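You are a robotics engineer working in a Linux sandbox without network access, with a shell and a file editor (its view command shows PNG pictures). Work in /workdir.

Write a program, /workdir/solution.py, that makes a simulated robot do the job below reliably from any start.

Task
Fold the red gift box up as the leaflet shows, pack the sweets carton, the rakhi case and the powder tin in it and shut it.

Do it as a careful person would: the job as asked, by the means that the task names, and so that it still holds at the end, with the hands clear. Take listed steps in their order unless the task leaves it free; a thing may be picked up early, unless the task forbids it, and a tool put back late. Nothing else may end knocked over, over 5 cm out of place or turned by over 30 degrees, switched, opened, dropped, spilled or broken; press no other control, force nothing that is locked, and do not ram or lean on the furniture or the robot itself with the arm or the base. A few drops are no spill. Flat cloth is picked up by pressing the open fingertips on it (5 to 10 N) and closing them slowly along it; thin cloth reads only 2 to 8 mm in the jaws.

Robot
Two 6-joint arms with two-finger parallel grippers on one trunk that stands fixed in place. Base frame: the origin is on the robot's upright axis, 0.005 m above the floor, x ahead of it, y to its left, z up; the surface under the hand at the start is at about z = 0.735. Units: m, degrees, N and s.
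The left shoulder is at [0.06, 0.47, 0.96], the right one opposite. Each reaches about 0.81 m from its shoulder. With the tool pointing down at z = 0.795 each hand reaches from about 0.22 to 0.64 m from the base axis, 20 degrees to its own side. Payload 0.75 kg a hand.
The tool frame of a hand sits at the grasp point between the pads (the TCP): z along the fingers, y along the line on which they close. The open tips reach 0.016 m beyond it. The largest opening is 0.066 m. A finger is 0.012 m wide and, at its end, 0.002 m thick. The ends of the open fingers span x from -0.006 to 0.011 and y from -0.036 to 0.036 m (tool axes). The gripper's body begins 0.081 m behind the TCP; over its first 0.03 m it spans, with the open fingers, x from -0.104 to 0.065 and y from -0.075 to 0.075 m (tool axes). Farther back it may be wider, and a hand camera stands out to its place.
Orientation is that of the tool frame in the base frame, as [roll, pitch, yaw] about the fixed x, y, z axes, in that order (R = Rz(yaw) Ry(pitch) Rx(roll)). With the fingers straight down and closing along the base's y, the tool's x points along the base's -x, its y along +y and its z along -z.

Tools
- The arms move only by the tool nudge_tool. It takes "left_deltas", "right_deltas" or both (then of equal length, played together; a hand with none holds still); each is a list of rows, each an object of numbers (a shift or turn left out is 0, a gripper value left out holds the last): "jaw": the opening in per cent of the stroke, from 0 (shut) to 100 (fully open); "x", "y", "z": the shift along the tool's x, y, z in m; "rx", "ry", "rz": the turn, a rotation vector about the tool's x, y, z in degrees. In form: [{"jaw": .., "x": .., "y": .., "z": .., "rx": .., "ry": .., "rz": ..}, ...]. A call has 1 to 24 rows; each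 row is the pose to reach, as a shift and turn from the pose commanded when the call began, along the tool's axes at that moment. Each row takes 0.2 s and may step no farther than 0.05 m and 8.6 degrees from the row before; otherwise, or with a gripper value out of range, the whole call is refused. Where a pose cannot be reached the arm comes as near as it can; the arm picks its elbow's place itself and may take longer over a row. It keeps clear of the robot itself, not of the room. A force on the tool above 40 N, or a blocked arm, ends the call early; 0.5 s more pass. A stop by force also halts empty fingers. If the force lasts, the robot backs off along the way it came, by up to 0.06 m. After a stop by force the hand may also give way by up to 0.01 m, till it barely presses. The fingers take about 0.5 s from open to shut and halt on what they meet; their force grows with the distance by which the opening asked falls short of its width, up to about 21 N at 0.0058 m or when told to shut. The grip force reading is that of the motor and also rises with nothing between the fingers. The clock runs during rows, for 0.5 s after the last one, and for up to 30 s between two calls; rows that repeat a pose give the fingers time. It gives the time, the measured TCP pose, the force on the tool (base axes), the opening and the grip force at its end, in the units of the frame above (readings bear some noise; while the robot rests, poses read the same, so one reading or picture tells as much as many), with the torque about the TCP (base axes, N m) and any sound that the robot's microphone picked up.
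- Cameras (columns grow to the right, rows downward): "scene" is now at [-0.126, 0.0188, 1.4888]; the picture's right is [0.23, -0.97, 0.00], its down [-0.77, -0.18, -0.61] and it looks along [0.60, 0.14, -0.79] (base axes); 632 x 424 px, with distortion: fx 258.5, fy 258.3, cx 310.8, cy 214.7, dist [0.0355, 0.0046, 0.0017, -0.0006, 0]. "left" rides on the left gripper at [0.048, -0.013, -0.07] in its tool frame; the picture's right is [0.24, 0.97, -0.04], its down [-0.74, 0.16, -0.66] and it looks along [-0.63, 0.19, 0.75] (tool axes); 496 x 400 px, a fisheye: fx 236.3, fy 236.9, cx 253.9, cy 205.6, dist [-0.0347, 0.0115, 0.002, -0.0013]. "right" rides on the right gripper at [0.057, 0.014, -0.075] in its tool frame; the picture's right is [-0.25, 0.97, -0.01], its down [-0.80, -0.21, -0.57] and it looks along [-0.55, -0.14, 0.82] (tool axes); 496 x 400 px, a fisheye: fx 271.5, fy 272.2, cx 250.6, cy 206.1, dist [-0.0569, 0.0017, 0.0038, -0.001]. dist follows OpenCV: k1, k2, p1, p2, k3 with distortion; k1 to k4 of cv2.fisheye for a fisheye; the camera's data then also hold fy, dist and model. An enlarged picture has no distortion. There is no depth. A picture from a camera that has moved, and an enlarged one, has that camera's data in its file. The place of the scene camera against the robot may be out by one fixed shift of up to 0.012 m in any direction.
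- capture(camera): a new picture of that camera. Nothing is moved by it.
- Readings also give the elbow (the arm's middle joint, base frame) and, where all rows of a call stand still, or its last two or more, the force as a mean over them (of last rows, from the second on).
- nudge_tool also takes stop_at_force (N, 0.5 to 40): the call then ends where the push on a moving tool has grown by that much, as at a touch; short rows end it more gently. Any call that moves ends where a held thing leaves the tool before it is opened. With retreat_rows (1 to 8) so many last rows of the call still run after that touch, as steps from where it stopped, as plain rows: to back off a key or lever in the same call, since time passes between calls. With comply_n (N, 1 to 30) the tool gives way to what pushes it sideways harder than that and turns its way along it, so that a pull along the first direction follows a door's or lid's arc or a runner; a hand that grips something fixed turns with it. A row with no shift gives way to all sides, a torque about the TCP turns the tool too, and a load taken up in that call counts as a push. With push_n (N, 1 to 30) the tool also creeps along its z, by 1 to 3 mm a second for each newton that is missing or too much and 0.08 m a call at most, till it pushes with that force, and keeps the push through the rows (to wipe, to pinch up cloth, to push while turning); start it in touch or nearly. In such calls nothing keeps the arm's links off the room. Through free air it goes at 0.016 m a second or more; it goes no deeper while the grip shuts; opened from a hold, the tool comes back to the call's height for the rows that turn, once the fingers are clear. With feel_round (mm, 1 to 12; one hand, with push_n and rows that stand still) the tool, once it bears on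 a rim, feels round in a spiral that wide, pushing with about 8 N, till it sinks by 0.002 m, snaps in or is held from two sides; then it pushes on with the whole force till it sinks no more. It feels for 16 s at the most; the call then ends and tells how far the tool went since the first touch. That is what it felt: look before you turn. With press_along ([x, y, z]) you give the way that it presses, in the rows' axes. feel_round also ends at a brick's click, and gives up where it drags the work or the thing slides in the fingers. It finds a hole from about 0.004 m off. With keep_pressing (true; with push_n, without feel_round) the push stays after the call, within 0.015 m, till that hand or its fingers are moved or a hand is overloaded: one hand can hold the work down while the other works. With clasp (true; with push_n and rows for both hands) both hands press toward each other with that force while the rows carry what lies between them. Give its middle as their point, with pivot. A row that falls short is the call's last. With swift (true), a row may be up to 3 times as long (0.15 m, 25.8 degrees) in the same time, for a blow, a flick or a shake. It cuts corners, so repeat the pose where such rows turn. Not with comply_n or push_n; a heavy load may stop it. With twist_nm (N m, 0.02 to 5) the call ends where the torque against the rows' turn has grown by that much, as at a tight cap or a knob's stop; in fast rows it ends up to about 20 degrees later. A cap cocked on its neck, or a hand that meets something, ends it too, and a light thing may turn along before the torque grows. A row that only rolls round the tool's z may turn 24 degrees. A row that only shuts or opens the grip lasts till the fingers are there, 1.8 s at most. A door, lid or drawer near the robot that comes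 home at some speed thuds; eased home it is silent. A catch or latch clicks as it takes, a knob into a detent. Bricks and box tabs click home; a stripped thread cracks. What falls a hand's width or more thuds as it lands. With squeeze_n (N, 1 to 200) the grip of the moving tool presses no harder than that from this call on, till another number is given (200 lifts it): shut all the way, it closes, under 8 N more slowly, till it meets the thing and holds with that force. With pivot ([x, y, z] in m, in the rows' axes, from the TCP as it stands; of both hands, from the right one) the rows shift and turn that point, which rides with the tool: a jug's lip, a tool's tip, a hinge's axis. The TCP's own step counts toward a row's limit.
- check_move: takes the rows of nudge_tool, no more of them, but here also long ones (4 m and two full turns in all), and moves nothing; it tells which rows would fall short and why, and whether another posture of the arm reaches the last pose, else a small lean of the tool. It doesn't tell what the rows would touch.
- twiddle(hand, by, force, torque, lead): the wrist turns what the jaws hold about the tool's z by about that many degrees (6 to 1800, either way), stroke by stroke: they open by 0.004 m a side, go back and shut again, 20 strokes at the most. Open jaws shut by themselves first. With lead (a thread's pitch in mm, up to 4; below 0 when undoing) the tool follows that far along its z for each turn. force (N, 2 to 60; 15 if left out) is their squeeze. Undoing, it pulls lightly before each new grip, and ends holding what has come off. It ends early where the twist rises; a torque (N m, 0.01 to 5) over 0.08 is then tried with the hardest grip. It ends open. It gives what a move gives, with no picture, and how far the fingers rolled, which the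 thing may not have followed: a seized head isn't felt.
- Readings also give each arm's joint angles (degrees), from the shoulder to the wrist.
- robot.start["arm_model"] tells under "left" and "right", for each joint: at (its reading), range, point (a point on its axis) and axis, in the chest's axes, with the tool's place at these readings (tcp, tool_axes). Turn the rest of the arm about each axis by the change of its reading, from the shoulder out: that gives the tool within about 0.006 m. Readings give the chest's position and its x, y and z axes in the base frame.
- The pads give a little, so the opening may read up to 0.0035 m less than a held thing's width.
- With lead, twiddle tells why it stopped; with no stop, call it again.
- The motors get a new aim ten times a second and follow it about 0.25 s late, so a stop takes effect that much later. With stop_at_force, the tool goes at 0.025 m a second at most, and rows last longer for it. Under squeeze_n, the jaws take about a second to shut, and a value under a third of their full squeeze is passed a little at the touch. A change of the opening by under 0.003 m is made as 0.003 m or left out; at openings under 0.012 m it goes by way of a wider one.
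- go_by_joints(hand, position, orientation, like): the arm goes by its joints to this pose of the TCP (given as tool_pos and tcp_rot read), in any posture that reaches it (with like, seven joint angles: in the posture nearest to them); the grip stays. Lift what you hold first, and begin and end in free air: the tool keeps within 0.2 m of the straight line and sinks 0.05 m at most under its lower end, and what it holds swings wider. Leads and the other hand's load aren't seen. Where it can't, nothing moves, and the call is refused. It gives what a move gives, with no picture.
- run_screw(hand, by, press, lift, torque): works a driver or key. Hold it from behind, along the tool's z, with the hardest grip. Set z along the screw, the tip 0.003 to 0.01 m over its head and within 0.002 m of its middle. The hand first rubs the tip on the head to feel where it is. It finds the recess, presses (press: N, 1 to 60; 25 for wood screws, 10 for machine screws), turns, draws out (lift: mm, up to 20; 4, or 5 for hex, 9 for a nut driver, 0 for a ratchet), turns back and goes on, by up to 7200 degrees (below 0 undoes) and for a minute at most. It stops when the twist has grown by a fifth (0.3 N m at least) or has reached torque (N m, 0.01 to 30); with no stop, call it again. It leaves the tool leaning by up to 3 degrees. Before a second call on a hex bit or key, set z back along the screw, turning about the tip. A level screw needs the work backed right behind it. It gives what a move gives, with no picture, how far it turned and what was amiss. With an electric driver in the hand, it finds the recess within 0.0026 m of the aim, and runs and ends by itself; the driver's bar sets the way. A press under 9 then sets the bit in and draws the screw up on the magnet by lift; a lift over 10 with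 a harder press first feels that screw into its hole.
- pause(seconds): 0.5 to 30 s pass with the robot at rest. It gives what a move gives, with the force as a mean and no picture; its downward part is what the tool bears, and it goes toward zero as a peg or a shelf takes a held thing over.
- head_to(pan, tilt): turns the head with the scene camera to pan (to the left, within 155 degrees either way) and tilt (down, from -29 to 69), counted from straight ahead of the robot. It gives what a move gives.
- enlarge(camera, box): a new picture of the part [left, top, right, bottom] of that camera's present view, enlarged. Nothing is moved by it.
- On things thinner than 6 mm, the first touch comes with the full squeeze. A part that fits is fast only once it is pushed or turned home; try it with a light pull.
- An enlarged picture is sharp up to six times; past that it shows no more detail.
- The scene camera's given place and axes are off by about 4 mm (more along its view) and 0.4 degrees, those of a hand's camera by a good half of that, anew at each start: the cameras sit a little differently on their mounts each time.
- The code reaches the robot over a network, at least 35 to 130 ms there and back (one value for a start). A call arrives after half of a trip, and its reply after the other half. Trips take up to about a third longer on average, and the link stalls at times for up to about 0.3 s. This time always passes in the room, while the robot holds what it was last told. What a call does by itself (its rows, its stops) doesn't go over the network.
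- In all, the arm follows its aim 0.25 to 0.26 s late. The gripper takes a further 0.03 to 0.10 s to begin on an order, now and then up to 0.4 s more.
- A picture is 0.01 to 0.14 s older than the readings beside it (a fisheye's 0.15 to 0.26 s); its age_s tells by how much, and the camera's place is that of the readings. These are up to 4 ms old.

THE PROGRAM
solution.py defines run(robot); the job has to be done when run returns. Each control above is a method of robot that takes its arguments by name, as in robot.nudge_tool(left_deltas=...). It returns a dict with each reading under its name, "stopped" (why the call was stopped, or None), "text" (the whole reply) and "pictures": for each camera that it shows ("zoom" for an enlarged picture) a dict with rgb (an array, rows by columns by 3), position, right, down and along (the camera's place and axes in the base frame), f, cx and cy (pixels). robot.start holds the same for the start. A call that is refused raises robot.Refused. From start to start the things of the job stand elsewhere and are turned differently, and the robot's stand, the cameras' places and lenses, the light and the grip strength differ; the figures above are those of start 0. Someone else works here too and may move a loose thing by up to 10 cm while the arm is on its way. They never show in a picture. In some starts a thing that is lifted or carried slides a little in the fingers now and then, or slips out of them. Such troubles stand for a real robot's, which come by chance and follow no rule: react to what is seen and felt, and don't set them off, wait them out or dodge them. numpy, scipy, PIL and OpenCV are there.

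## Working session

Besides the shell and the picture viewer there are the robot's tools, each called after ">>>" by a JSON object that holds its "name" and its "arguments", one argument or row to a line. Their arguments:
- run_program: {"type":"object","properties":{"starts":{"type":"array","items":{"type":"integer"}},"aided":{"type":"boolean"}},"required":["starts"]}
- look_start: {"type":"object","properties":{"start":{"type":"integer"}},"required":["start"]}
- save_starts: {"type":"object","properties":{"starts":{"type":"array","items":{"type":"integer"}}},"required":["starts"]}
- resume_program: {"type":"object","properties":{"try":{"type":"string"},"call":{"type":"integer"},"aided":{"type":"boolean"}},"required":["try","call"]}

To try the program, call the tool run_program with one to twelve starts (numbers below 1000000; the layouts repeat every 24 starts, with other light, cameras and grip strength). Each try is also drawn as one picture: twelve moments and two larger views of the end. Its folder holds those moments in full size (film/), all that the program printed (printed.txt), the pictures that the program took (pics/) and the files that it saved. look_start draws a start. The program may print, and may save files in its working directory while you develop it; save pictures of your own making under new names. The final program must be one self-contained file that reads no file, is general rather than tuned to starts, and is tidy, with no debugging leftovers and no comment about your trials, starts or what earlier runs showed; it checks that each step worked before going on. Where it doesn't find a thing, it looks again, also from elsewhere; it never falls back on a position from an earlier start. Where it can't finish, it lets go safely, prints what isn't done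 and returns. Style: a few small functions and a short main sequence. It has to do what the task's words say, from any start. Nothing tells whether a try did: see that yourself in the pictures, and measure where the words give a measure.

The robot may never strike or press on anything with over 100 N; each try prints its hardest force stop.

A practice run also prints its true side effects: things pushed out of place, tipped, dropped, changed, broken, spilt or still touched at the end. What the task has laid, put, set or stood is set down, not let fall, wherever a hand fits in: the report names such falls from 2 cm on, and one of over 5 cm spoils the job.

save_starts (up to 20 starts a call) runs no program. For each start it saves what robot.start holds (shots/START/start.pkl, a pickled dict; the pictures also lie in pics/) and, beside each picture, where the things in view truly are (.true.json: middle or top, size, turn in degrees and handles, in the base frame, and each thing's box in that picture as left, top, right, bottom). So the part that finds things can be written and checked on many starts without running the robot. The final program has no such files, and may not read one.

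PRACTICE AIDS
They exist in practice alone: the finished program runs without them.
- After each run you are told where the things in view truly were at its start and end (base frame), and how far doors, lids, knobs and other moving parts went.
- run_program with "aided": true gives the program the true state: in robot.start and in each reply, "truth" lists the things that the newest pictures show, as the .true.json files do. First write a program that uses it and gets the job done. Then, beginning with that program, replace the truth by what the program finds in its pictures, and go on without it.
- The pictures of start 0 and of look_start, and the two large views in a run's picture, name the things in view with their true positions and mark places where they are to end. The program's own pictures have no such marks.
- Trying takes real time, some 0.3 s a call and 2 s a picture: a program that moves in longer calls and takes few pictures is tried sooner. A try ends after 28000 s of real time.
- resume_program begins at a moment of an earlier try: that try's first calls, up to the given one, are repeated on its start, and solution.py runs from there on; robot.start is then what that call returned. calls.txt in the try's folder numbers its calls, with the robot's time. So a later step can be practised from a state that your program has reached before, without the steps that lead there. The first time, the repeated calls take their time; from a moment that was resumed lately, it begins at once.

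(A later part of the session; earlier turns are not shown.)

```bash
cd /workdir && cat src/a_geom.py src/c_motion.py
```

```text
"""Fold the red gift box, pack three gifts in it and shut it.

Lengths are in millimetres and angles in degrees, except where the robot is called.
Box frame: origin on the table under the middle of the box's floor, y toward the front wall, z up.
A hand's pose is that of the point between its fingertips.
"""
from collections import namedtuple
from contextlib import suppress
from functools import partial
from itertools import product

import cv2
import numpy as np
from numpy.linalg import inv, norm
from scipy.optimize import minimize
from scipy.spatial.transform import Rotation

# ---------------------------------------------------------------- geometry

X, Y, Z = np.eye(3)
DOWN = np.diag([-1.0, 1.0, -1.0])


def rot(vector):
    return cv2.Rodrigues(np.radians(np.asarray(vector, float)))[0]


def rotvec(R):
    return Rotation.from_matrix(R[:3, :3]).as_rotvec(degrees=True)


def pose(p=(0, 0, 0), R=np.eye(3)):
    T = np.eye(4)
    T[:3, :3], T[:3, 3] = R, p
    return T


def offset(six):
    return pose(six[:3], rot(six[3:]))


def about(point, vector):
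    R = rot(vector)
    return pose(point - R @ point, R)


def apply(T, points):
    return np.asarray(points, float) @ T[:3, :3].T + T[:3, 3]


def unit(v):
    return v / (norm(v, axis=-1, keepdims=True) + 1e-12)


def blend(A, B, t):
    return pose(A[:3, 3] + t * (B - A)[:3, 3], A[:3, :3] @ rot(t * rotvec(A[:3, :3].T @ B[:3, :3])))


def wrap(angle, period=360):
    return (angle + period / 2) % period - period / 2


class Block:
    """A cuboid that stands on its frame's origin."""

    def __init__(self, frame, size):
        self.frame, self.size = frame, np.array(size, float)

    def footprint(self):
        return apply(self.frame, list(product((-0.5, 0.5), (-0.5, 0.5), [0])) * self.size)

    def distance(self, points, axes=3):
        """Signed distance from points; with two axes, that from its footprint."""
        gaps = (abs((points - self.frame[:3, 3]) @ self.frame[:3, :3] - Z * self.size / 2) - self.size / 2)[..., :axes]
        return norm(np.maximum(gaps, 0), axis=-1) + np.minimum(gaps.max(-1), 0)

    def clearance(self, points):
        """How far some points keep from it, or how far they would shove it aside."""
        over = apply(inv(self.frame), points)[:, 2] > self.size[2] + 5
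        return np.where(over, self.distance(points), self.distance(points, 2)).min()


# ---------------------------------------------------------------- the arms

HANDS = ("left", "right")
SHOULDER = {"left": np.array([60.0, 470, 960]), "right": np.array([60.0, -470, 960])}
UPPER_ARM, FOREARM, ELBOW_BEND = 305.9, 300.0, 11.23
WRIST_TO_TIP, TCP_TO_TIP = np.array([2.6, 0, 215.7]), np.array([2.6, 0, 16.0])


def chain(hand, q):
    """Fingertip pose, elbow, wrist and joint axes at the joint angles q."""
    waist = rot(Z * q[0])
    elbow = SHOULDER[hand] + UPPER_ARM * waist @ rot(Y * (q[1] + ELBOW_BEND))[:, 2]
    forearm = waist @ rot(Y * (q[1] + q[2])) @ rot(Z * q[3])
    wrist = elbow + FOREARM * forearm[:, 2]
    R = forearm @ rot(Y * q[4]) @ rot(Z * q[5])
    axes = np.array([Z, waist[:, 1], waist[:, 1], forearm[:, 2], forearm[:, 1], R[:, 2]])
    return pose(wrist + R @ WRIST_TO_TIP, R), elbow, wrist, axes


def joints(hand, T):
    """Joint angles for a fingertip pose, elbow up and wrist bent down; the arm stretches toward one too far off."""
    d = T[:3, 3] - T[:3, :3] @ WRIST_TO_TIP - SHOULDER[hand]
    reach = min(norm(d), UPPER_ARM + FOREARM - 0.01)
    waist, slope = np.degrees([np.arctan2(d[1], d[0]), np.arccos(d[2] / norm(d))])
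    upper, fore = (np.degrees(np.arccos((a * a + reach * reach - b * b) / (2 * a * reach)))
                   for a, b in ((UPPER_ARM, FOREARM), (FOREARM, UPPER_ARM)))
    M = (rot(Z * waist) @ rot(Y * (slope + fore))).T @ T[:3, :3]
    wrist = np.degrees([np.arctan2(M[1, 2], M[0, 2]), np.arccos(min(M[2, 2], 1)), np.arctan2(M[2, 1], -M[2, 0])])
    return np.array([waist, slope - upper - ELBOW_BEND, upper + fore + ELBOW_BEND, *wrist])


def sag_and_friction(hand, q, push=(0, 0, 0)):
    """How far each joint gives under the arm's weight and the fingertips' push, and how far it trails its command."""
    T, elbow, wrist, axes = chain(hand, q)
    gripper = 0.1 * T[:3, 2] + 0.007 * T[:3, 0]
    forearm = gripper + 1.75e-3 * (wrist - elbow)
    arm = forearm + 3.04e-3 * (elbow - SHOULDER[hand])
    load = (np.cross(Z, [arm, arm, forearm, gripper, gripper, gripper]) * axes).sum(1)
    torque = np.cross(axes, T[:3, 3] - np.array([SHOULDER[hand]] * 2 + [elbow] + [wrist] * 3)) @ push / 1000
    sag = load * [0, 1.02, 0.98, 4.18, 1.58, 0] - torque * [0.25, 0.19, 0.2, 0.45, 0.45, 1.0]
    return sag, [0.12, 0.19, 0.42, 0.12, 0.17, 0.13] + abs(sag) * [0, 0.59, 0, 0.39, 0, 0]


def hand_balls():
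    """Balls (x, y, z, radius, side of the jaw) that fill a shut hand, in the axes of its fingertips."""
    finger = [(0, 0.7 * r, -2.7 * r, r) for r in (2, 3, 4.5)]
    finger += [(s * x, y, z, r) for s in (-1, 1) for x, y, z, r in
               ((4, 1, -3, 1.7), (5, 2, -8, 2.7), (6, 4, -15, 4), (7, 6, -23, 5.5), (9, 8.5, -33, 7.5),
                (11, 12, -46, 10), (16, 14.5, -61, 12), (16, 16, -77, 13))]
    balls = [(x, side * y, z, r, side) for side in (-1, 1) for x, y, z, r in finger]
    balls += [(0, y, -108, 26, 0) for y in (-58, -30, 0, 30, 58)]
    balls += [(0, 0, z, 38, 0) for z in (-145, -180, -215)]
    return np.array(balls + [(50, 0, -95, 25, 0), (-85, 0, -137, 34, 0), (-50, 0, -143, 22, 0)], float)


HAND_BALLS = hand_balls()


def arm_balls(hand, q, opening):
    """Centres and radii of balls that fill an arm."""
    T, elbow, wrist, _ = chain(hand, q)
    links = np.r_[np.linspace(wrist, elbow, 9)[1:], np.linspace(elbow, SHOULDER[hand], 7)[1:], [SHOULDER[hand] - 90 * Z]]
    return (np.r_[apply(T, HAND_BALLS[:, :3] + HAND_BALLS[:, 4:] * Y * opening / 2), links],
            np.r_[HAND_BALLS[:, 3], [36] * 5, [55] * 3, [45] * 6, 100])


# ---------------------------------------------------------------- the box

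CARD = 1.5


def box_panels():
    """name: (parent, outline in the flat blank); an outline's first edge is the crease to its parent."""
    def strip(y0, y1, w0, w1):
        return [(-w0, y0), (w0, y0), (w1, y1), (-w1, y1)]

    panels = {"floor": (None, strip(-74.5, 74.5, 91, 91)),
              "front": ("floor", strip(74.5, 126.5, 91, 91)),
              "rim": ("front", strip(126.5, 131.4, 88.6, 88.6)),
              "inner": ("rim", strip(131.4, 182.3, 88.6, 85.9)),
              "back": ("floor", strip(-74.5, -126.5, 91, 91)),
              "lid": ("back", strip(-126.5, -269, 87.3, 87.3)),
              "flap": ("lid", strip(-269, -313.3, 83.2, 71.5))}
    for side, s in (("far", 1), ("near", -1)):
        for name, parent, outline in (
                ("side", "floor", [(91, -72.3), (91, 72.3), (142.9, 72.3), (142.9, -72.3)]),
                ("front ear", side + " side", [(92.5, 72.3), (141.5, 72.3), (141.5, 112), (131.4, 132.2), (92.5, 132.2)]),
                ("back ear", side + " side", [(92.5, -72.3), (141.5, -72.3), (141.5, -109.2), (131.6, -129.1), (92.5, -129.1)]),
                ("wing", "lid", [(87.3, -264), (87.3, -129.5), (97, -133), (106.4, -139.4), (120.6, -157.5), (132.4, -181),
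                                 (132.4, -246.5)])):
            panels[f"{side} {name}"] = (parent, [(s * x, y) for x, y in outline])
    return {name: (parent, anticlockwise(np.c_[outline, [CARD / 2] * len(outline)]))
            for name, (parent, outline) in panels.items()}


def anticlockwise(corners):
    turning = np.cross(corners[1] - corners[0], corners[2] - corners[1])[2]
    return corners if turning > 0 else np.roll(corners[::-1], 2, axis=0)


PANELS = box_panels()
CREASES = list(PANELS)[1:]


def panel_frames(box, angles):
    """For each panel, the motion that takes it from the flat blank to its place."""
    frames = {"floor": box}
    for name in CREASES:
        parent, corners = PANELS[name]
        frames[name] = frames[parent] @ about(corners[0], unit(corners[1] - corners[0]) * angles.get(name, 0))
    return frames


def edge_points(step=4.0):
    """Points along all panels' edges: place, direction and number of the panel."""
    rows = [(*(a + unit(b - a) * t), *unit(b - a), k)
            for k, (_, corners) in enumerate(PANELS.values())
            for a, b in zip(corners, np.roll(corners, -1, axis=0)) for t in np.arange(3, norm(b - a) - 2, step)]
    rows = np.array(rows)
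    return rows[:, :3], rows[:, 3:6], rows[:, 6].astype(int)


EDGE_AT, EDGE_ALONG, EDGE_PANEL = edge_points()


def cast(frames, origin, rays):
    """Distance to the first panel along each ray and that panel's number (-1 for none)."""
    depth, hit = np.full(len(rays), np.inf), np.full(len(rays), -1)
    for k, (name, (_, corners)) in enumerate(PANELS.items()):
        back = inv(frames[name])
        o, d = apply(back, origin), rays @ back[:3, :3].T
        t = (CARD / 2 - o[2]) / (d[:, 2] + 1e-12)
        inward = np.cross(Z, unit(np.roll(corners, -1, axis=0) - corners))
        inside = ((o + t[:, None] * d) @ inward.T > (corners * inward).sum(1) - 0.8).all(1)
        first = inside & (t > 0) & (t < depth)
        depth[first], hit[first] = t[first], k
    return depth, hit


# ---------------------------------------------------------------- moving

class Failed(Exception):
    """A step did not work."""


def require(condition, complaint):
    if not condition:
        raise Failed(complaint)


DECK = Block(pose([DECK_EDGE - 500, 0, 0]), [1000, 3000, DECK_TOP])
PLENTY = 25
FLIPS = np.eye(4), pose(R=rot(180 * Z))


def attitude(azimuth, lean, roll=0):
    """Fingers pointing down, leaning so that they point toward an azimuth, rolled about their length."""
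    return rot(Z * azimuth) @ rot(-Y * lean) @ rot(Z * roll) @ DOWN


def lean_of(T):
    return np.degrees(np.arccos(np.clip(-T[2, 2], -1, 1)))


def raised(T, height):
    return pose(Z * height) @ T


def bearing(v):
    return np.degrees(np.arctan2(v[1], v[0]))


def eased(hand, T):
    """A pose in free air, drawn in and turned about the fingertips as far as the joints need."""
    for _ in range(4):
        out = apply(T, -WRIST_TO_TIP) - SHOULDER[hand]
        T = pose(unit(out * [1, 1, 0]) * min(0, 590 - norm(out))) @ T
        q = joints(hand, T)
        T[:3, :3] = chain(hand, np.r_[q[:3], np.clip(q[3:], (-165, 16, -165), (165, 120, 165))])[0][:3, :3]
    return T


def shortfall(margins):
    return (np.maximum(PLENTY - np.asarray(margins), 0) ** 3).sum()


PARK = {"left": pose([250, 560, 1020], attitude(20, 0)), "right": pose([250, -600, 1020], attitude(-20, 0))}


class Rig:
    """The robot, with its arms' sag, friction and calibration errors made up for, and what it knows of the table."""

    def __init__(self, robot):
        self.robot, self.reply, self.belief = robot, robot.start, Belief()
        self.wide, self.table, self.blocks, self.heard = None, None, {}, ""
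        self.command, self.aim, self.heading, self.push, self.bias = {}, {}, {}, {}, {}
        for hand in HANDS:
            self.restart(hand, self.reading(hand))

    def restart(self, hand, command):
        self.command[hand], self.aim[hand] = command, self.q(hand)
        self.heading[hand], self.push[hand], self.bias[hand] = np.zeros(6), np.zeros(3), np.zeros(6)

    def reading(self, hand):
        R = Rotation.from_euler("xyz", self.reply[hand + "_tcp_rot"], degrees=True).as_matrix()
        return pose(1000 * np.array(self.reply[hand + "_tool_pos"]), R) @ pose(TCP_TO_TIP)

    def q(self, hand):
        return joints(hand, self.reading(hand))

    def tip(self, hand):
        return true_tip(self.belief.x, hand, self.q(hand))

    def aimed(self, hand):
        return true_tip(self.belief.x, hand, self.aim[hand])

    def opening(self, hand):
        return 1000 * self.reply[hand + "_grip_width"]

    def solve(self, hand, T):
        return joints(hand, inv(arm_base(self.belief.x, hand)) @ T) - self.belief.x[ERRORS[hand]][12:]

    def view(self, camera, window=None):
        reply = self.robot.enlarge(camera=camera, box=window) if window else self.robot.capture(camera=camera)
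        picture = reply["pictures"]["zoom" if window else camera]
        return View(camera, picture, {h: self.q(h) for h in HANDS}, {h: self.opening(h) for h in HANDS})

    def close_up(self, point, half):
        """An enlarged picture from the head around a point."""
        u, v = self.wide.pixels(apply(inv(camera_pose(self.belief.x, self.wide)), point))
        height, width = self.wide.rgb.shape[:2]
        u, v = int(np.clip(u, 1.5 * half, width - 1.5 * half)), int(np.clip(v, half, height - half))
        return self.view("scene", [u - 3 * half // 2, v - half, u + 3 * half // 2, v + half])

    def overview(self):
        return self.close_up(apply(self.belief.box, (0, -55, 25)), 64)

    def look(self, *hands, doubts=(), shift=4):
        """Update the belief from the head and some hands, searching for the box if need be; returns how far it has moved."""
        belief, before = self.belief, self.belief.box
        views = [self.overview()] + [self.view(hand) for hand in hands]
        belief.loosen(shift, shift / 2, hands)
        if belief.update(views, doubts) <= SEEN:
            belief.x = locate(belief.x, self.view("scene"), range(-45, 46, 3), 160)
            belief.loosen(10, 4)
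            require(belief.update([self.overview()] + views[1:], doubts) > SEEN, "the box doesn't look as it should")
        return norm(apply(belief.box, PANELS["floor"][1]) - apply(before, PANELS["floor"][1]), axis=1).max()

    def other_arm(self, hand, poses=()):
        """Balls that fill the arm which is not this hand's, where it is and at some poses to come."""
        other = HANDS[hand == "left"]
        balls = [arm_balls(other, joints(other, T), self.opening(other)) for T in [self.aimed(other), *poses]]
        return [np.concatenate(part) for part in zip(*balls)]

    def margins(self, hand, T, opening=66, other=None):
        """The margins that a pose leaves to the joints' ends, the deck, the table, the things on it and the other arm."""
        q = joints(hand, T)
        centres, radii = (part[:-7] for part in arm_balls(hand, q, opening))
        bulky = radii > 20
        margins = [(q[2] - 32) * 1.5, (68 - q[1]) * 5, (170 - q[2]) * 3, min(q[4] - 14, 122 - q[4]) * 2, 166 - abs(q[[3, 5]]).max(),
                   3 * (605 - norm(apply(T, -WRIST_TO_TIP) - SHOULDER[hand])), (centres[:, 2] - radii)[bulky].min() - self.belief.x[2] - 5,
                   (DECK.distance(centres) - radii).min()]
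        margins += [(block.distance(centres[bulky]) - radii[bulky]).min() for block in self.blocks.values()]
        if other:
            margins.append((norm(centres[:, None] - other[0], axis=2) - radii[:, None] - other[1]).min() - 8)
        return margins

    def cramp(self, hand, poses, opening=66, other=None):
        return shortfall(np.min([self.margins(hand, T, opening, other) for T in poses], axis=0))

    def on_table(self, points):
        """How far points lie, at the least, inside the ground that is known to be table."""
        return min(cv2.pointPolygonTest(self.table, (float(x), float(y)), True) for x, y, _ in points)

    def wait(self, seconds):
        self.reply = self.robot.pause(seconds=seconds)

    def command_for(self, hand, q, push, heading):
        """The pose to command so that the joints, coming with a heading, rest at q while the fingertips push."""
        sag, friction = sag_and_friction(hand, q, push)
        return chain(hand, q - sag + friction * heading + self.bias[hand])[0]

    def stages(self, hand, path, step, jaws):
        """A path, with an opening at each pose, cut into short steps; the hand stays the way round that it is."""
        stages = [(self.aimed(hand), self.opening(hand))]
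        for T, jaw in zip(path, jaws):
            start, opening = stages[-1]
            T = max((T @ flip for flip in FLIPS), key=lambda P: np.vdot(start[:3, :3], P[:3, :3]))
            n = max(norm((T - start)[:3, 3]) / step, norm(rotvec(inv(start) @ T)) / min(7, 1.2 * step),
                    abs(self.solve(hand, T) - self.solve(hand, start)).max() / 10)
            stages += [(blend(start, T, t), opening + t * (jaw - opening)) for t in np.linspace(0, 1, int(n - 1e-6) + 2)[1:]]
        return stages[1:]

    def rows(self, hand, path, step, jaw=None, push=(0, 0, 0)):
        """The commands that take the fingertips along a path and then push with a force.

        jaw is the opening to take at once, or a list of openings to pass through, one for each pose."""
        stages = [(T, opening if np.ndim(jaw) else jaw, self.push[hand] if norm(push) else push)
                  for T, opening in self.stages(hand, path, step, jaw if np.ndim(jaw) else [0] * len(path))]
        commands = [(self.command[hand], None)]
        for T, opening, force in stages + [(*stages[-1][:2], push)] * (not np.allclose(stages[-1][2], push)):
            before, q = (self.aim[hand], self.push[hand]), self.solve(hand, T)
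            strain = sag_and_friction(hand, q, before[1])[0] - sag_and_friction(hand, q, force)[0]
            heading = np.clip(self.heading[hand] + (q - before[0] + strain) / 0.06, -1, 1)
            if step < 10 and norm((self.command_for(hand, *before, heading) - commands[-1][0])[:3, 3]) > 4:
                commands.append((self.command_for(hand, *before, heading), None))
            commands.append((self.command_for(hand, q, force, heading), opening))
            self.aim[hand], self.push[hand], self.heading[hand] = q, np.array(force, float), heading
        rows = []
        for (A, _), (B, opening) in zip(commands, commands[1:]):
            n = int(max(norm((B - A)[:3, 3]) / 46, norm(rotvec(inv(A) @ B)) / 8.3)) + 1
            rows += [(blend(A, B, (i + 1) / n), opening) for i in range(n)]
        return rows

    def send(self, hand, rows, **options):
        while rows:
            shifts = [inv(self.command[hand] @ pose(-TCP_TO_TIP)) @ T @ pose(-TCP_TO_TIP) for T, _ in rows[:24]]
            n = np.argmax([norm(rotvec(D)) > 100 for D in shifts] + [True])
            self.reply = self.robot.nudge_tool(**{hand + "_deltas": [delta(D, jaw) for D, (_, jaw) in zip(shifts[:n], rows)]}, **options)
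            self.command[hand], rows = rows[n - 1][0], rows[n:]
            self.heard += "".join(line for line in self.reply["text"].splitlines() if "heard" in line)
            if self.reply["stopped"] or "out of reach" in self.reply["text"]:
                self.restart(hand, self.command_for(hand, self.q(hand), np.zeros(3), 0))
                raise Failed(self.reply["stopped"] or f"the {hand} arm fell short")

    def move(self, hand, *path, step=25.0, jaw=None, squeeze=25, push=(0, 0, 0), rest=0):
        rows = self.rows(hand, path, step, jaw, push)
        self.send(hand, rows + rows[-1:] * rest, **({} if jaw is None else {"squeeze_n": squeeze}))

    def grip(self, hand, opening, squeeze=25):
        """Open or shut the jaws where they are; returns the opening."""
        with suppress(Failed):
            self.send(hand, [(self.command[hand], opening)] * 3, squeeze_n=squeeze)
        require(not self.reply["stopped"], self.reply["stopped"])
        return self.opening(hand)

    def clear_height(self):
        """Above this height the fingertips pass over the box and the gifts."""
        return max(edges_in_space(self.belief.x)[0][:, 2].max() + 35, self.belief.x[2] + 75)

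    def across(self, hand, start, end, step=1000):
        """Poses along a straight line, turning the way that the joints allow."""
        first, last = (joints(hand, eased(hand, T)) for T in (start, end))
        n = int(max(abs(last - first).max() / 30, norm((end - start)[:3, 3]) / step))
        return [eased(hand, pose((start + t * (end - start))[:3, 3], chain(hand, first + t * (last - first))[0][:3, :3]))
                for t in np.linspace(0, 1, n + 2)]

    def travel(self, hand, T, **options):
        """Go up, across and down to a pose."""
        start, end = (raised(P, max(0, self.clear_height() - P[2, 3])) for P in (self.aimed(hand), T))
        self.move(hand, *self.across(hand, start, end), T, step=40, **options)

    def settle(self, hand, within=0.7):
        """In free air, correct the command until the fingertips are where they should be."""
        goal = self.aimed(hand)
        for _ in range(3):
            if norm((self.tip(hand) - goal)[:3, 3]) < within:
                break
            friction = sag_and_friction(hand, self.q(hand))[1]
            lead = self.aim[hand] - self.q(hand) + friction * self.heading[hand]
            self.heading[hand] = np.clip(lead / friction, -1, 1)
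            self.bias[hand] += lead - friction * self.heading[hand]
            self.aim[hand] = self.q(hand)
            self.move(hand, goal, step=9)

    def withdraw(self, hand, distance=50):
        self.move(hand, self.aimed(hand) @ pose(-distance * Z), rest=1)

    def park(self, hand):
        if norm((self.aimed(hand) - PARK[hand])[:3, 3]) > 60:
            self.travel(hand, PARK[hand])

    def home(self, hand):
        """Go by the joints to the parking place, which also makes the commanded pose known."""
        T = PARK[hand]
        self.reply = self.robot.go_by_joints(hand=hand, position=(apply(T, -TCP_TO_TIP) / 1000).tolist(),
                                             orientation=Rotation.from_matrix(T[:3, :3]).as_euler("xyz", degrees=True).tolist(),
                                             like=np.insert(joints(hand, T), 2, 0).tolist())
        self.restart(hand, T)


def delta(D, jaw):
    row = dict(zip(("x", "y", "z", "rx", "ry", "rz"), map(float, [*D[:3, 3] / 1000, *rotvec(D)])))
    return row if jaw is None else row | {"jaw": float(np.clip(jaw / 0.66, 0, 100))}


def let_go(rig):
    """Open the jaws a little, draw both hands back and park them."""
    for hand in HANDS:
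        for _ in range(3):
            with suppress(Failed, rig.robot.Refused):
                if norm((rig.aimed(hand) - PARK[hand])[:3, 3]) > 60:
                    rig.grip(hand, rig.opening(hand) + 10 * (rig.opening(hand) > 0.4))
                    rig.withdraw(hand, 40)
                    rig.park(hand)
                rig.home(hand)
                break
```

```bash
cd /workdir && cat src/b_vision.py src/b_wares.py src/d_survey.py
```

```text
# ---------------------------------------------------------------- seeing

DECK_EDGE, DECK_TOP = 186.0, 833.0
SEEN = 0.5


class View:
    """A picture with its camera and the arms' readings."""

    def __init__(self, camera, picture, q, openings):
        self.camera, self.data, self.q, self.openings = camera, picture, dict(q), dict(openings)
        self.rgb = cv2.GaussianBlur(picture["rgb"].astype(np.float32), (0, 0), 0.7)
        self.red = np.clip(0.55 * np.percentile(redness(self.rgb), 98), 0.2, 0.3)
        u, _, vt = np.linalg.svd(np.array([picture["right"], picture["down"], picture["along"]]).T)
        self.mount = pose(1000 * np.array(picture["position"]), u @ vt)
        if camera in HANDS:
            self.mount = inv(chain(camera, q[camera])[0]) @ self.mount

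    def pixels(self, points):
        """Where points, given in the camera's axes, show."""
        x, y, z = np.moveaxis(points, -1, 0)
        model, k = self.data.get("model"), self.data.get("dist")
        if model == "fisheye":
            r = np.hypot(x, y) + 1e-9
            t = np.minimum(np.arctan2(r, z), 1.6)
            s = t * (1 + k[0] * t ** 2 + k[1] * t ** 4 + k[2] * t ** 6 + k[3] * t ** 8) / r
            a, b = x * s, y * s
        else:
            a, b = x / np.maximum(z, 1e-3), y / np.maximum(z, 1e-3)
            if model:
                r = a * a + b * b
                s = 1 + k[0] * r + k[1] * r * r + k[4] * r ** 3
                a, b = a * s + 2 * k[2] * a * b + k[3] * (r + 2 * a * a), b * s + k[2] * (r + 2 * b * b) + 2 * k[3] * a * b
        return np.stack([self.data["f"] * a + self.data["cx"], self.data.get("fy", self.data["f"]) * b + self.data["cy"]], -1)

    def colours(self, pixels):
        return cv2.remap(self.rgb, pixels.astype(np.float32), None, cv2.INTER_LINEAR)


def redness(rgb):
    return (rgb[..., 0] - rgb[..., 1]) / (rgb[..., 0] + rgb[..., 1] + 10)


STATE = ["x", "y", "z", "pitch", "roll", "yaw"] + CREASES
BOX, FOLDS = slice(0, 6), slice(6, 20)
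ERRORS = {"scene": slice(20, 26), "left": slice(26, 44), "right": slice(44, 62)}


def box_pose(x):
    """The box may be pitched up on its front edge or rolled up on its far edge."""
    return pose(x[:3], rot(Z * x[5])) @ about(75 * Y, -X * x[3]) @ about(91 * X, Y * x[4])


def true_tip(x, hand, q):
    errors = x[ERRORS[hand]]
    return arm_base(x, hand) @ chain(hand, q + errors[12:])[0]


def arm_base(x, hand):
    return pose(SHOULDER[hand]) @ offset(x[ERRORS[hand]][6:12]) @ pose(-SHOULDER[hand])


def camera_pose(x, view):
    T = view.mount @ offset(x[ERRORS[view.camera]][:6])
    return true_tip(x, view.camera, view.q[view.camera]) @ T if view.camera in HANDS else T


def colours_at(x, view, points):
    return view.colours(view.pixels(apply(inv(camera_pose(x, view)), points)))


def grid(xs, ys, z=0.0):
    return np.stack(np.broadcast_arrays(np.asarray(xs, float)[:, None], ys, z), -1)


def edges_in_space(x):
    frames = panel_frames(box_pose(x), dict(zip(CREASES, x[FOLDS])))
    T = np.array(list(frames.values()))[EDGE_PANEL]
    return np.einsum("nij,nj->ni", T[:, :3, :3], EDGE_AT) + T[:, :3, 3], T[:, :3, :3], frames


def unhidden(x, view, points):
    """Which points the robot itself doesn't hide from a camera."""
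    camera = camera_pose(x, view)
    eye = camera[:3, 3]
    rays, depth = unit(points - eye), norm(points - eye, axis=1)
    free = rays @ camera[:3, 2] > 0.55
    for hand in HANDS:
        centres, radii = arm_balls(hand, joints(hand, true_tip(x, hand, view.q[hand])), view.openings[hand])
        along, distance = rays @ (centres - eye).T, norm(centres - eye, axis=1)
        radii = radii + 1 + 0.012 * distance
        free &= ~((distance ** 2 - along ** 2 < radii ** 2) & (along > 0) & (along < depth[:, None]) & (distance > 1.3 * radii)).any(1)
    if view.camera == "scene":
        free &= eye[0] + rays[:, 0] * (DECK_TOP - eye[2]) / rays[:, 2] > DECK_EDGE + 8
    return free


def edge_motion(x, view, free):
    """Pixels of all edge points and how they move with the free parts of the state."""
    points, back = edges_in_space(x)[0], inv(camera_pose(x, view))
    pixels = view.pixels(apply(back, points))
    J = np.zeros((len(points), 2, len(x)))
    for i in np.r_[BOX, FOLDS, ERRORS[view.camera]]:
        if free[i]:
            moved = x + 0.01 * (np.arange(len(x)) == i)
            seen = apply(back, edges_in_space(moved)[0]) if i < FOLDS.stop else apply(inv(camera_pose(moved, view)), points)
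            J[:, :, i] = (view.pixels(seen) - pixels) / 0.01
    return J


def visible_edges(x, view):
    """Edge points that should show: number, pixel, outward normal, and whether no card lies behind them."""
    points, axes, frames = edges_in_space(x)
    camera = camera_pose(x, view)
    eye, back = camera[:3, 3], inv(camera)
    rays, depth = unit(points - eye), norm(points - eye, axis=1)
    along, face = np.einsum("nij,nj->ni", axes, EDGE_ALONG), axes[:, :, 2]
    out = unit(np.cross(along, rays)) * np.sign((rays * face).sum(1))[:, None]
    aside = out * (1.2 + 2.5 * depth / view.data["f"])[:, None]
    behind_depth, behind = cast(frames, eye, unit(points + aside - eye))
    faces = np.array([T[:3, 2] for T in frames.values()])
    distinct = (behind < 0) | (abs((faces[behind] * face).sum(1)) < 0.85) & (behind_depth > depth - 15)
    index = np.flatnonzero(distinct & (cast(frames, eye, rays)[0] > depth - 4) & unhidden(x, view, points))
    points = (points + face * CARD / 2 * np.sign((out * face).sum(1))[:, None])[index]
    pixels = view.pixels(apply(back, points))
    normal = unit(view.pixels(apply(back, points + 0.1 * along[index])) - pixels)[:, ::-1] * [1, -1]
    normal *= np.sign(((view.pixels(apply(back, points + 0.1 * out[index])) - pixels) * normal).sum(1))[:, None]
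    inside = ((pixels > 3) & (pixels < np.array(view.rgb.shape[1::-1]) - 4)).all(1)
    return index[inside], pixels[inside], normal[inside], behind[index][inside] < 0


def edge_strength(view, pixels, normal, outline, reach):
    """How much each place along the normals looks like an edge of the card; 1 is just enough."""
    steps = np.arange(-reach - 3, reach + 3.01, 0.5)
    rgb = view.colours(pixels[:, None] + normal[:, None] * steps[:, None])
    red, light = redness(rgb), np.log(rgb.sum(2) + 30)
    against_table = (red[:, 4:-8] - red[:, 8:-4]) / 0.05
    against_card = abs(light[:, 4:-8] - light[:, 8:-4]) / 0.06 * (red[:, 12:] > view.red)
    strength = np.where(outline[:, None], against_table, against_card)
    return steps[6:-6], strength * (red[:, 3:-9] > view.red) * (rgb[:, 12:].max(2) > 25)


def find_edges(x, view, reach):
    """Edge points found within reach pixels of their expected place: number, normal and distance."""
    index, pixels, normal, outline = visible_edges(x, view)
    if not len(index):
        return index, normal, np.zeros(0), index
    steps, strength = edge_strength(view, pixels, normal, outline, reach)
    peak = (strength[:, 1:-1] >= strength[:, :-2]) & (strength[:, 1:-1] >= strength[:, 2:]) & (strength[:, 1:-1] > 1)
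    k = (peak * np.minimum(strength, 3 + 0.1 * strength)[:, 1:-1] / (1 + (steps[1:-1] / reach) ** 2)).argmax(1) + 1
    a, b, c = (strength[np.arange(len(k)), k + i] for i in (-1, 0, 1))
    found = peak.any(1)
    return index[found], normal[found], (steps[k] + 0.25 * (a - c) / np.minimum(a - 2 * b + c, -1e-6))[found], index


def evidence(x, views):
    """How well the views bear a state out: edges that show count for it, edges that are missing against it."""
    return sum(len(found) - 0.45 * len(expected) for found, _, _, expected in (find_edges(x, view, 4) for view in views))


def likeliest(x, name, angles, views):
    """The state with a crease at that one of some angles which the views bear out best, and the evidence that this gains."""
    i = STATE.index(name)
    best = max((np.r_[x[:i], angle, x[i + 1:]] for angle in angles), key=lambda state: evidence(state, views))
    return best, evidence(best, views) - evidence(x, views)


def locate(x, view, turns, reach):
    """The state with the box moved and turned to where its silhouette best covers red."""
    eye, half, cell = camera_pose(x, view)[:3, 3], 380, 4
    steps = np.arange(-half - reach, half + reach, cell)
    red = np.clip(redness(colours_at(x, view, x[:3] + grid(steps, steps))), 0.1, 0.4)
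    matches = []
    for turn in turns:
        mask = np.zeros((2 * half // cell,) * 2, np.float32)
        for name, T in panel_frames(box_pose(x) @ pose(R=rot(Z * turn)), dict(zip(CREASES, x[FOLDS]))).items():
            rays = apply(T, PANELS[name][1]) - eye
            shadow = eye + rays * (x[2] - eye[2]) / rays[:, 2:] - x[:3]
            cv2.fillConvexPoly(mask, np.round((shadow[:, 1::-1] + half) / cell).astype(np.int32), 1)
        band = cv2.dilate(mask, np.ones((11, 11))) - mask
        _, score, _, (j, i) = cv2.minMaxLoc(cv2.matchTemplate(red, mask / mask.sum() - band / band.sum(), cv2.TM_CCORR))
        matches.append((score, i * cell - reach, j * cell - reach, turn))
    moved = x.copy()
    moved[[0, 1, 5]] += max(matches)[1:]
    return moved


class Belief:
    """Mean and covariance of the box's pose, its creases' angles and the errors of the cameras and the arms."""

    def __init__(self):
        arm = [2, 2, 2, 0.25, 0.25, 0.25, 3, 3, 3, 0.4, 0.4, 0.4, 0.5, 0.6, 0.6, 3, 2.5, 3]
        self.x = np.r_[450, 0, 735, np.zeros(59)]
        self.cov = np.diag(np.square([30, 30, 10, 0.01, 0.01, 5] + [0.01] * 14 + [7, 7, 8, 0.4, 0.4, 0.4] + arm + arm))

    @property
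    def box(self):
        return pose(self.x[:3], rot(Z * self.x[5]))

    @property
    def frames(self):
        return panel_frames(box_pose(self.x), self.angles)

    @property
    def angles(self):
        return dict(zip(CREASES, self.x[FOLDS]))

    def expect(self, name, angle, spread):
        i = STATE.index(name)
        self.x[i], self.cov[i], self.cov[:, i] = angle, 0, 0
        self.cov[i, i] = spread ** 2

    def loosen(self, shift, turn, hands=()):
        self.cov[[0, 1, 5], [0, 1, 5]] += np.square([shift, shift, turn])
        for hand in hands:
            i = np.r_[ERRORS[hand]][6:]
            self.cov[i, i] += np.square([0.3] * 3 + [0.02] * 3 + [0.05, 0.05, 0.05, 0.15, 0.15, 0.15])

    def fit(self, views, reaches, start=None):
        """The state that best explains the views, its covariance, and the share of expected edges that were found."""
        x = (self.x if start is None else start).copy()
        prior, free = inv(self.cov), np.diag(self.cov) > 0.011 ** 2
        motions = [edge_motion(x, view, free) for view in views]
        for reach in reaches:
            found = [find_edges(x, view, reach) for view in views]
            J = np.concatenate([np.einsum("nk,nkp->np", f[1], motion[f[0]]) for f, motion in zip(found, motions)])
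            miss, step = np.concatenate([f[2] for f in found]), np.zeros(len(x))
            for scale in np.maximum(0.5, reach * np.array([0.6, 0.4, 0.25, 0.15, 0.15])):
                weight = 1 / (1 + ((miss - J @ step) / scale) ** 2) ** 2 / (3 * scale) ** 2
                information = prior + J.T @ (J * weight[:, None])
                step = np.linalg.solve(information, prior @ (self.x - x) + J.T @ (weight * miss))
            x += step
            if abs(step).max() > 3:
                motions = [edge_motion(x, view, free) for view in views]
        return x, inv(information), (abs(miss - J @ step) < 1.2).sum() / (sum(len(f[3]) for f in found) + 5)

    def update(self, views, doubts=()):
        """Take in new views, trying every angle for the creases in doubt; returns the share of edges found."""
        start = self.fit(views[:1], (30, 15, 8, 4))[0]
        x, cov, share = self.fit(views, (24, 16, 10, 5, 3, 2), start)
        for name in doubts:
            i, (best, gain) = STATE.index(name), likeliest(x, name, range(-3, 130, 3), views)
            if abs(best[i] - x[i]) > 4 and gain > 3:
                self.expect(name, best[i], 3)
                x, cov, share = self.fit(views, (8, 5, 3, 2), best)
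        if share > SEEN:
            self.x, self.cov = x, cov
        return share



# A kind of thing is known by the outline of its top, inside which a weighted sum of red, green and blue is the higher.
Kind = namedtuple("Kind", "sizes height symmetry tint cell enough")
GIFTS = {"sweets carton": Kind([(103, 49), (110, 52), (117, 55)], 20, 180, (0, 1, -1), 2, 0.6),
         "rakhi case": Kind([(52, 52), (57, 57)], 18, 90, (-1, 0.7, 0.3), 2, 0.6),
         "powder tin": Kind([(45, 45), (49, 49)], 19, 0, (-0.3, 0, 1), 2, 0.8)}
BOARD = Kind(list(product((266, 280, 294), (141, 151, 161))), 9, 180, (-1.5, -0.5, 2.4), 3, 0.45)
TIN_LABEL = 0.82
LEAFLET, LEAFLET_LEAN = np.array([120, 424, 400]), 30


def outline(kind, size):
    """Points round a top, or round the pale label on a round one, and their inward normals."""
    if not kind.symmetry:
        out = np.array([rot(Z * angle)[0] for angle in range(0, 360, 6)])
        return out * size[0] / 2 * TIN_LABEL, -out
    corners = np.array([(1, 1, 0), (-1, 1, 0), (-1, -1, 0), (1, -1, 0), (1, 1, 0)]) * [*size[:2], 0] / 2
    rows = np.array([(a + unit(b - a) * t, np.cross(Z, unit(b - a)))
                     for a, b in zip(corners, corners[1:]) for t in np.arange(2, norm(b - a) - 1, 2)])
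    return rows[:, 0], rows[:, 1]


def match_outline(tint, cell, shapes, turns):
    """Where on a map one of some outlines best follows its steps: score, shift from the middle, turn and number of the outline."""
    slope = np.nan_to_num(np.dstack(np.gradient(cv2.GaussianBlur(tint.astype(np.float32), (3, 3), 0))))
    slope /= norm(slope, axis=2, keepdims=True) + 5
    half = int(max(norm(points, axis=1).max() for points, _ in shapes) / cell) + 1
    matches = []
    for (k, (points, normals)), turn in product(enumerate(shapes), turns):
        template, R = np.zeros((2 * half + 1, 2 * half + 1, 2), np.float32), rot(Z * turn)[:2]
        np.add.at(template, tuple(np.round(R @ points.T / cell + half).astype(int)), normals @ R.T / len(points))
        _, score, _, (j, i) = cv2.minMaxLoc(cv2.matchTemplate(slope, template, cv2.TM_CCORR))
        matches.append((score, [(i + half - len(tint) // 2) * cell, (j + half - len(tint) // 2) * cell, 0], turn, k))
    return max(matches)


def map_points(centre, reach, cell):
    steps = np.arange(-(reach // cell), reach // cell + 1) * cell
    return centre + grid(steps, steps)


def spot(x, view, kind, foot, reach):
    """The likeliest place of a thing near a point of the surface that it stands on."""
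    points = map_points(foot + Z * kind.height, reach + int(norm(kind.sizes[-1]) / 2), kind.cell)
    _, shift, turn, k = match_outline(colours_at(x, view, points) @ kind.tint, kind.cell,
                                      [outline(kind, size) for size in kind.sizes], range(0, kind.symmetry or 1, 3))
    return Block(pose(foot + shift, rot(Z * turn)), [*kind.sizes[k], kind.height])


def refine(x, view, kind, block):
    """A block moved and scaled to fit a view, and the share of its outline that shows there."""
    points, normals = outline(kind, block.size)

    def changed(change):
        scale = 1 + change[3] / block.size[0]
        return Block(block.frame @ pose([*change[:2], 0], rot(Z * change[2] * bool(kind.symmetry))), block.size * [scale, scale, 1])

    def steps(change, gap):
        new = changed(change)
        rings = points * new.size / block.size + Z * kind.height + np.multiply.outer([gap, -gap], normals)
        return np.subtract(*colours_at(x, view, apply(new.frame, rings)) @ kind.tint)

    def misfit(change, gaps):
        return -sum((s / (abs(s) + 20)).mean() for s in (steps(change, gap) for gap in gaps)) + (change[3] / 30) ** 2

    change = np.zeros(4)
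    for gaps in (4, 2), (2, 0.7):
        change = minimize(misfit, change, (gaps,), "Nelder-Mead",
                          options={"initial_simplex": change + gaps[1] * np.eye(5, 4), "xatol": 0.05, "fatol": 1e-3}).x
    return changed(change), (steps(change, 1.5) > 10).mean()


def find_leaflet(x, view):
    """The leaflet, a pale board that stands behind the box, as a block that leans back from its foot; or None."""
    centre, cell = np.array([680, x[1], x[2]]), 3
    rgb = colours_at(x, view, map_points(centre, 450, cell))
    pale = 200 * rgb[..., 2] / (rgb.max(-1) + 1)
    pale[cv2.dilate(np.uint8(redness(rgb) > view.red), np.ones((3, 3))) > 0] = np.nan
    foot = grid([0], np.arange(-LEAFLET[1] / 2, LEAFLET[1] / 2, 2))[0]
    score, shift, turn, _ = match_outline(pale, cell, [(foot, foot * 0 + X)], np.arange(-45, 45, 1.5))
    frame = pose(centre + shift, rot(Z * turn) @ rot(Y * LEAFLET_LEAN)) @ pose(X * LEAFLET[0] / 2)
    return Block(frame, LEAFLET + 20 * Y) if score > 0.3 else None


# ---------------------------------------------------------------- getting to know the table

LOOKOUTS = {"right": [((0, -60, 150), 0, 0, -45), ((20, 30, 90), 0, 0, -125), ((0, -30, 70), 80, 30, -165), ((20, -150, 80), 0, 0, -20),
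                      ((0, -200, 110), 60, 45, -80), ((-30, -30, 70), -90, 30, 150), ((0, 20, 70), 0, 0, 125), ((0, -60, 60), 0, 25, 0)],
            "left": [((-20, 140, 150), 0, 15, 40), ((0, 80, 90), 0, 25, 0), ((-50, 100, 90), -45, 45, 40), ((-30, 120, 100), 0, 15, 110),
                     ((-30, 100, 90), 50, 35, 10), ((-30, 120, 100), 0, 15, -100), ((-50, 100, 100), -20, 45, -80)]}


def find_blank(rig):
    """Park the arms and find the flat blank and the leaflet from the head."""
    for hand in HANDS:
        rig.home(hand)
    for pan in (-5, -30, 20):
        rig.reply, rig.belief = rig.robot.head_to(pan=pan, tilt=54), Belief()
        rig.wide = rig.view("scene")
        rig.belief.x = locate(rig.belief.x, rig.wide, range(-180, 180, 4), 500)
        if rig.belief.update([rig.overview()]) > SEEN and (leaflet := find_leaflet(rig.belief.x, rig.wide)):
            rig.blocks = {"leaflet": leaflet}
            return
    raise Failed("the flat box and its leaflet aren't in sight")


def lookout(rig, hand, point, turn, lean, roll):
    """A pose over the blank, drawn toward the arm's own ground as far as need be."""
    point = apply(rig.belief.box, point)
    inward = unit((SHOULDER[hand] - point) * [1, 1, 0])
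    poses = [pose(point + inward * nearer + X * aside, attitude(bearing(-inward) + turn, lean, roll * share))
             for nearer, aside, share in product(range(0, 200, 30), (0, 40, -40), (1, 0.8))]
    return min(poses, key=lambda T: rig.cramp(hand, [T]) + 30 * norm(T[:3, 3] - point))


def calibrate(rig, hand):
    """Learn an arm's errors from its camera's pictures of the box."""
    belief, views = rig.belief, []
    x = belief.x
    for place in LOOKOUTS[hand]:
        rig.travel(hand, lookout(rig, hand, *place), jaw=66, rest=2)
        views.append(rig.view(hand))
        x, cov, share = belief.fit(views, (40, 30, 20, 10, 5, 3, 2)[min(len(views), 3) - 1:], x)
    rig.park(hand)
    _, _, miss, expected = find_edges(belief.x, rig.overview(), 3)
    require((abs(miss) < 1).sum() > SEEN * len(expected), "the box was moved")
    require(share > SEEN, f"the {hand} hand's camera doesn't see the box")
    belief.x, belief.cov = x, cov


def ground(rig, point, name):
    """The point under another at which a gift would stand: on the table, the board or another gift."""
    tops = [block.frame[2, 3] + block.size[2] for other, block in rig.blocks.items()
            if other not in (name, "leaflet") and block.distance(point, 2) < 0]
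    return np.array([*point[:2], max(tops, default=rig.belief.x[2])])


def sight(rig, name, view, point, reach):
    """Search a view for a gift around a point and note its place; returns whether it is there."""
    block = spot(rig.belief.x, view, GIFTS[name], point, reach)
    foot = ground(rig, block.frame[:3, 3], name) if "board" in rig.blocks else point
    if abs(foot[2] - point[2]) > 2:
        block = spot(rig.belief.x, view, GIFTS[name], foot, 30)
    block, share = refine(rig.belief.x, view, GIFTS[name], block)
    if share > GIFTS[name].enough:
        rig.blocks[name] = block
    return share > GIFTS[name].enough


def find_gift(rig, name):
    """Whether the head finds a gift: where it was, else where it seems to be, else anywhere on the table."""
    def places():
        for hand in HANDS:
            rig.park(hand)
            if name in rig.blocks:
                yield rig.blocks[name].frame[:3, 3]
        middle = np.array([450, 0, rig.belief.x[2] + BOARD.height])
        yield spot(rig.belief.x, rig.view("scene"), GIFTS[name], middle, 450).frame[:3, 3]
        for point in middle + grid((-100, 120), (120, -120, 360, -360)).reshape(-1, 3):
            yield spot(rig.belief.x, rig.close_up(point, 60), GIFTS[name], point, 130).frame[:3, 3]

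    return any(sight(rig, name, rig.close_up(point, 36), point, 40) for point in places())


def survey(rig):
    """Find the box, calibrate the right arm on it, and find the other things; between them all there is table."""
    find_blank(rig)
    calibrate(rig, "right")
    x = rig.belief.x
    for name in GIFTS:
        require(find_gift(rig, name), f"the {name} isn't in sight")
    middle = np.mean([rig.blocks[name].frame[:3, 3] for name in GIFTS], axis=0) - Z * BOARD.height
    view = rig.close_up(middle, 64)
    board, share = refine(x, view, BOARD, spot(x, view, BOARD, middle, 90))
    require(share > BOARD.enough, "the board under the gifts isn't in sight")
    rig.blocks |= {"board": board, "leaflet": find_leaflet(x, rig.wide) or rig.blocks["leaflet"]}
    points = np.r_[edges_in_space(x)[0], board.footprint(), rig.blocks["leaflet"].footprint()]
    rig.table = cv2.convexHull(np.float32(points[:, :2]))
```

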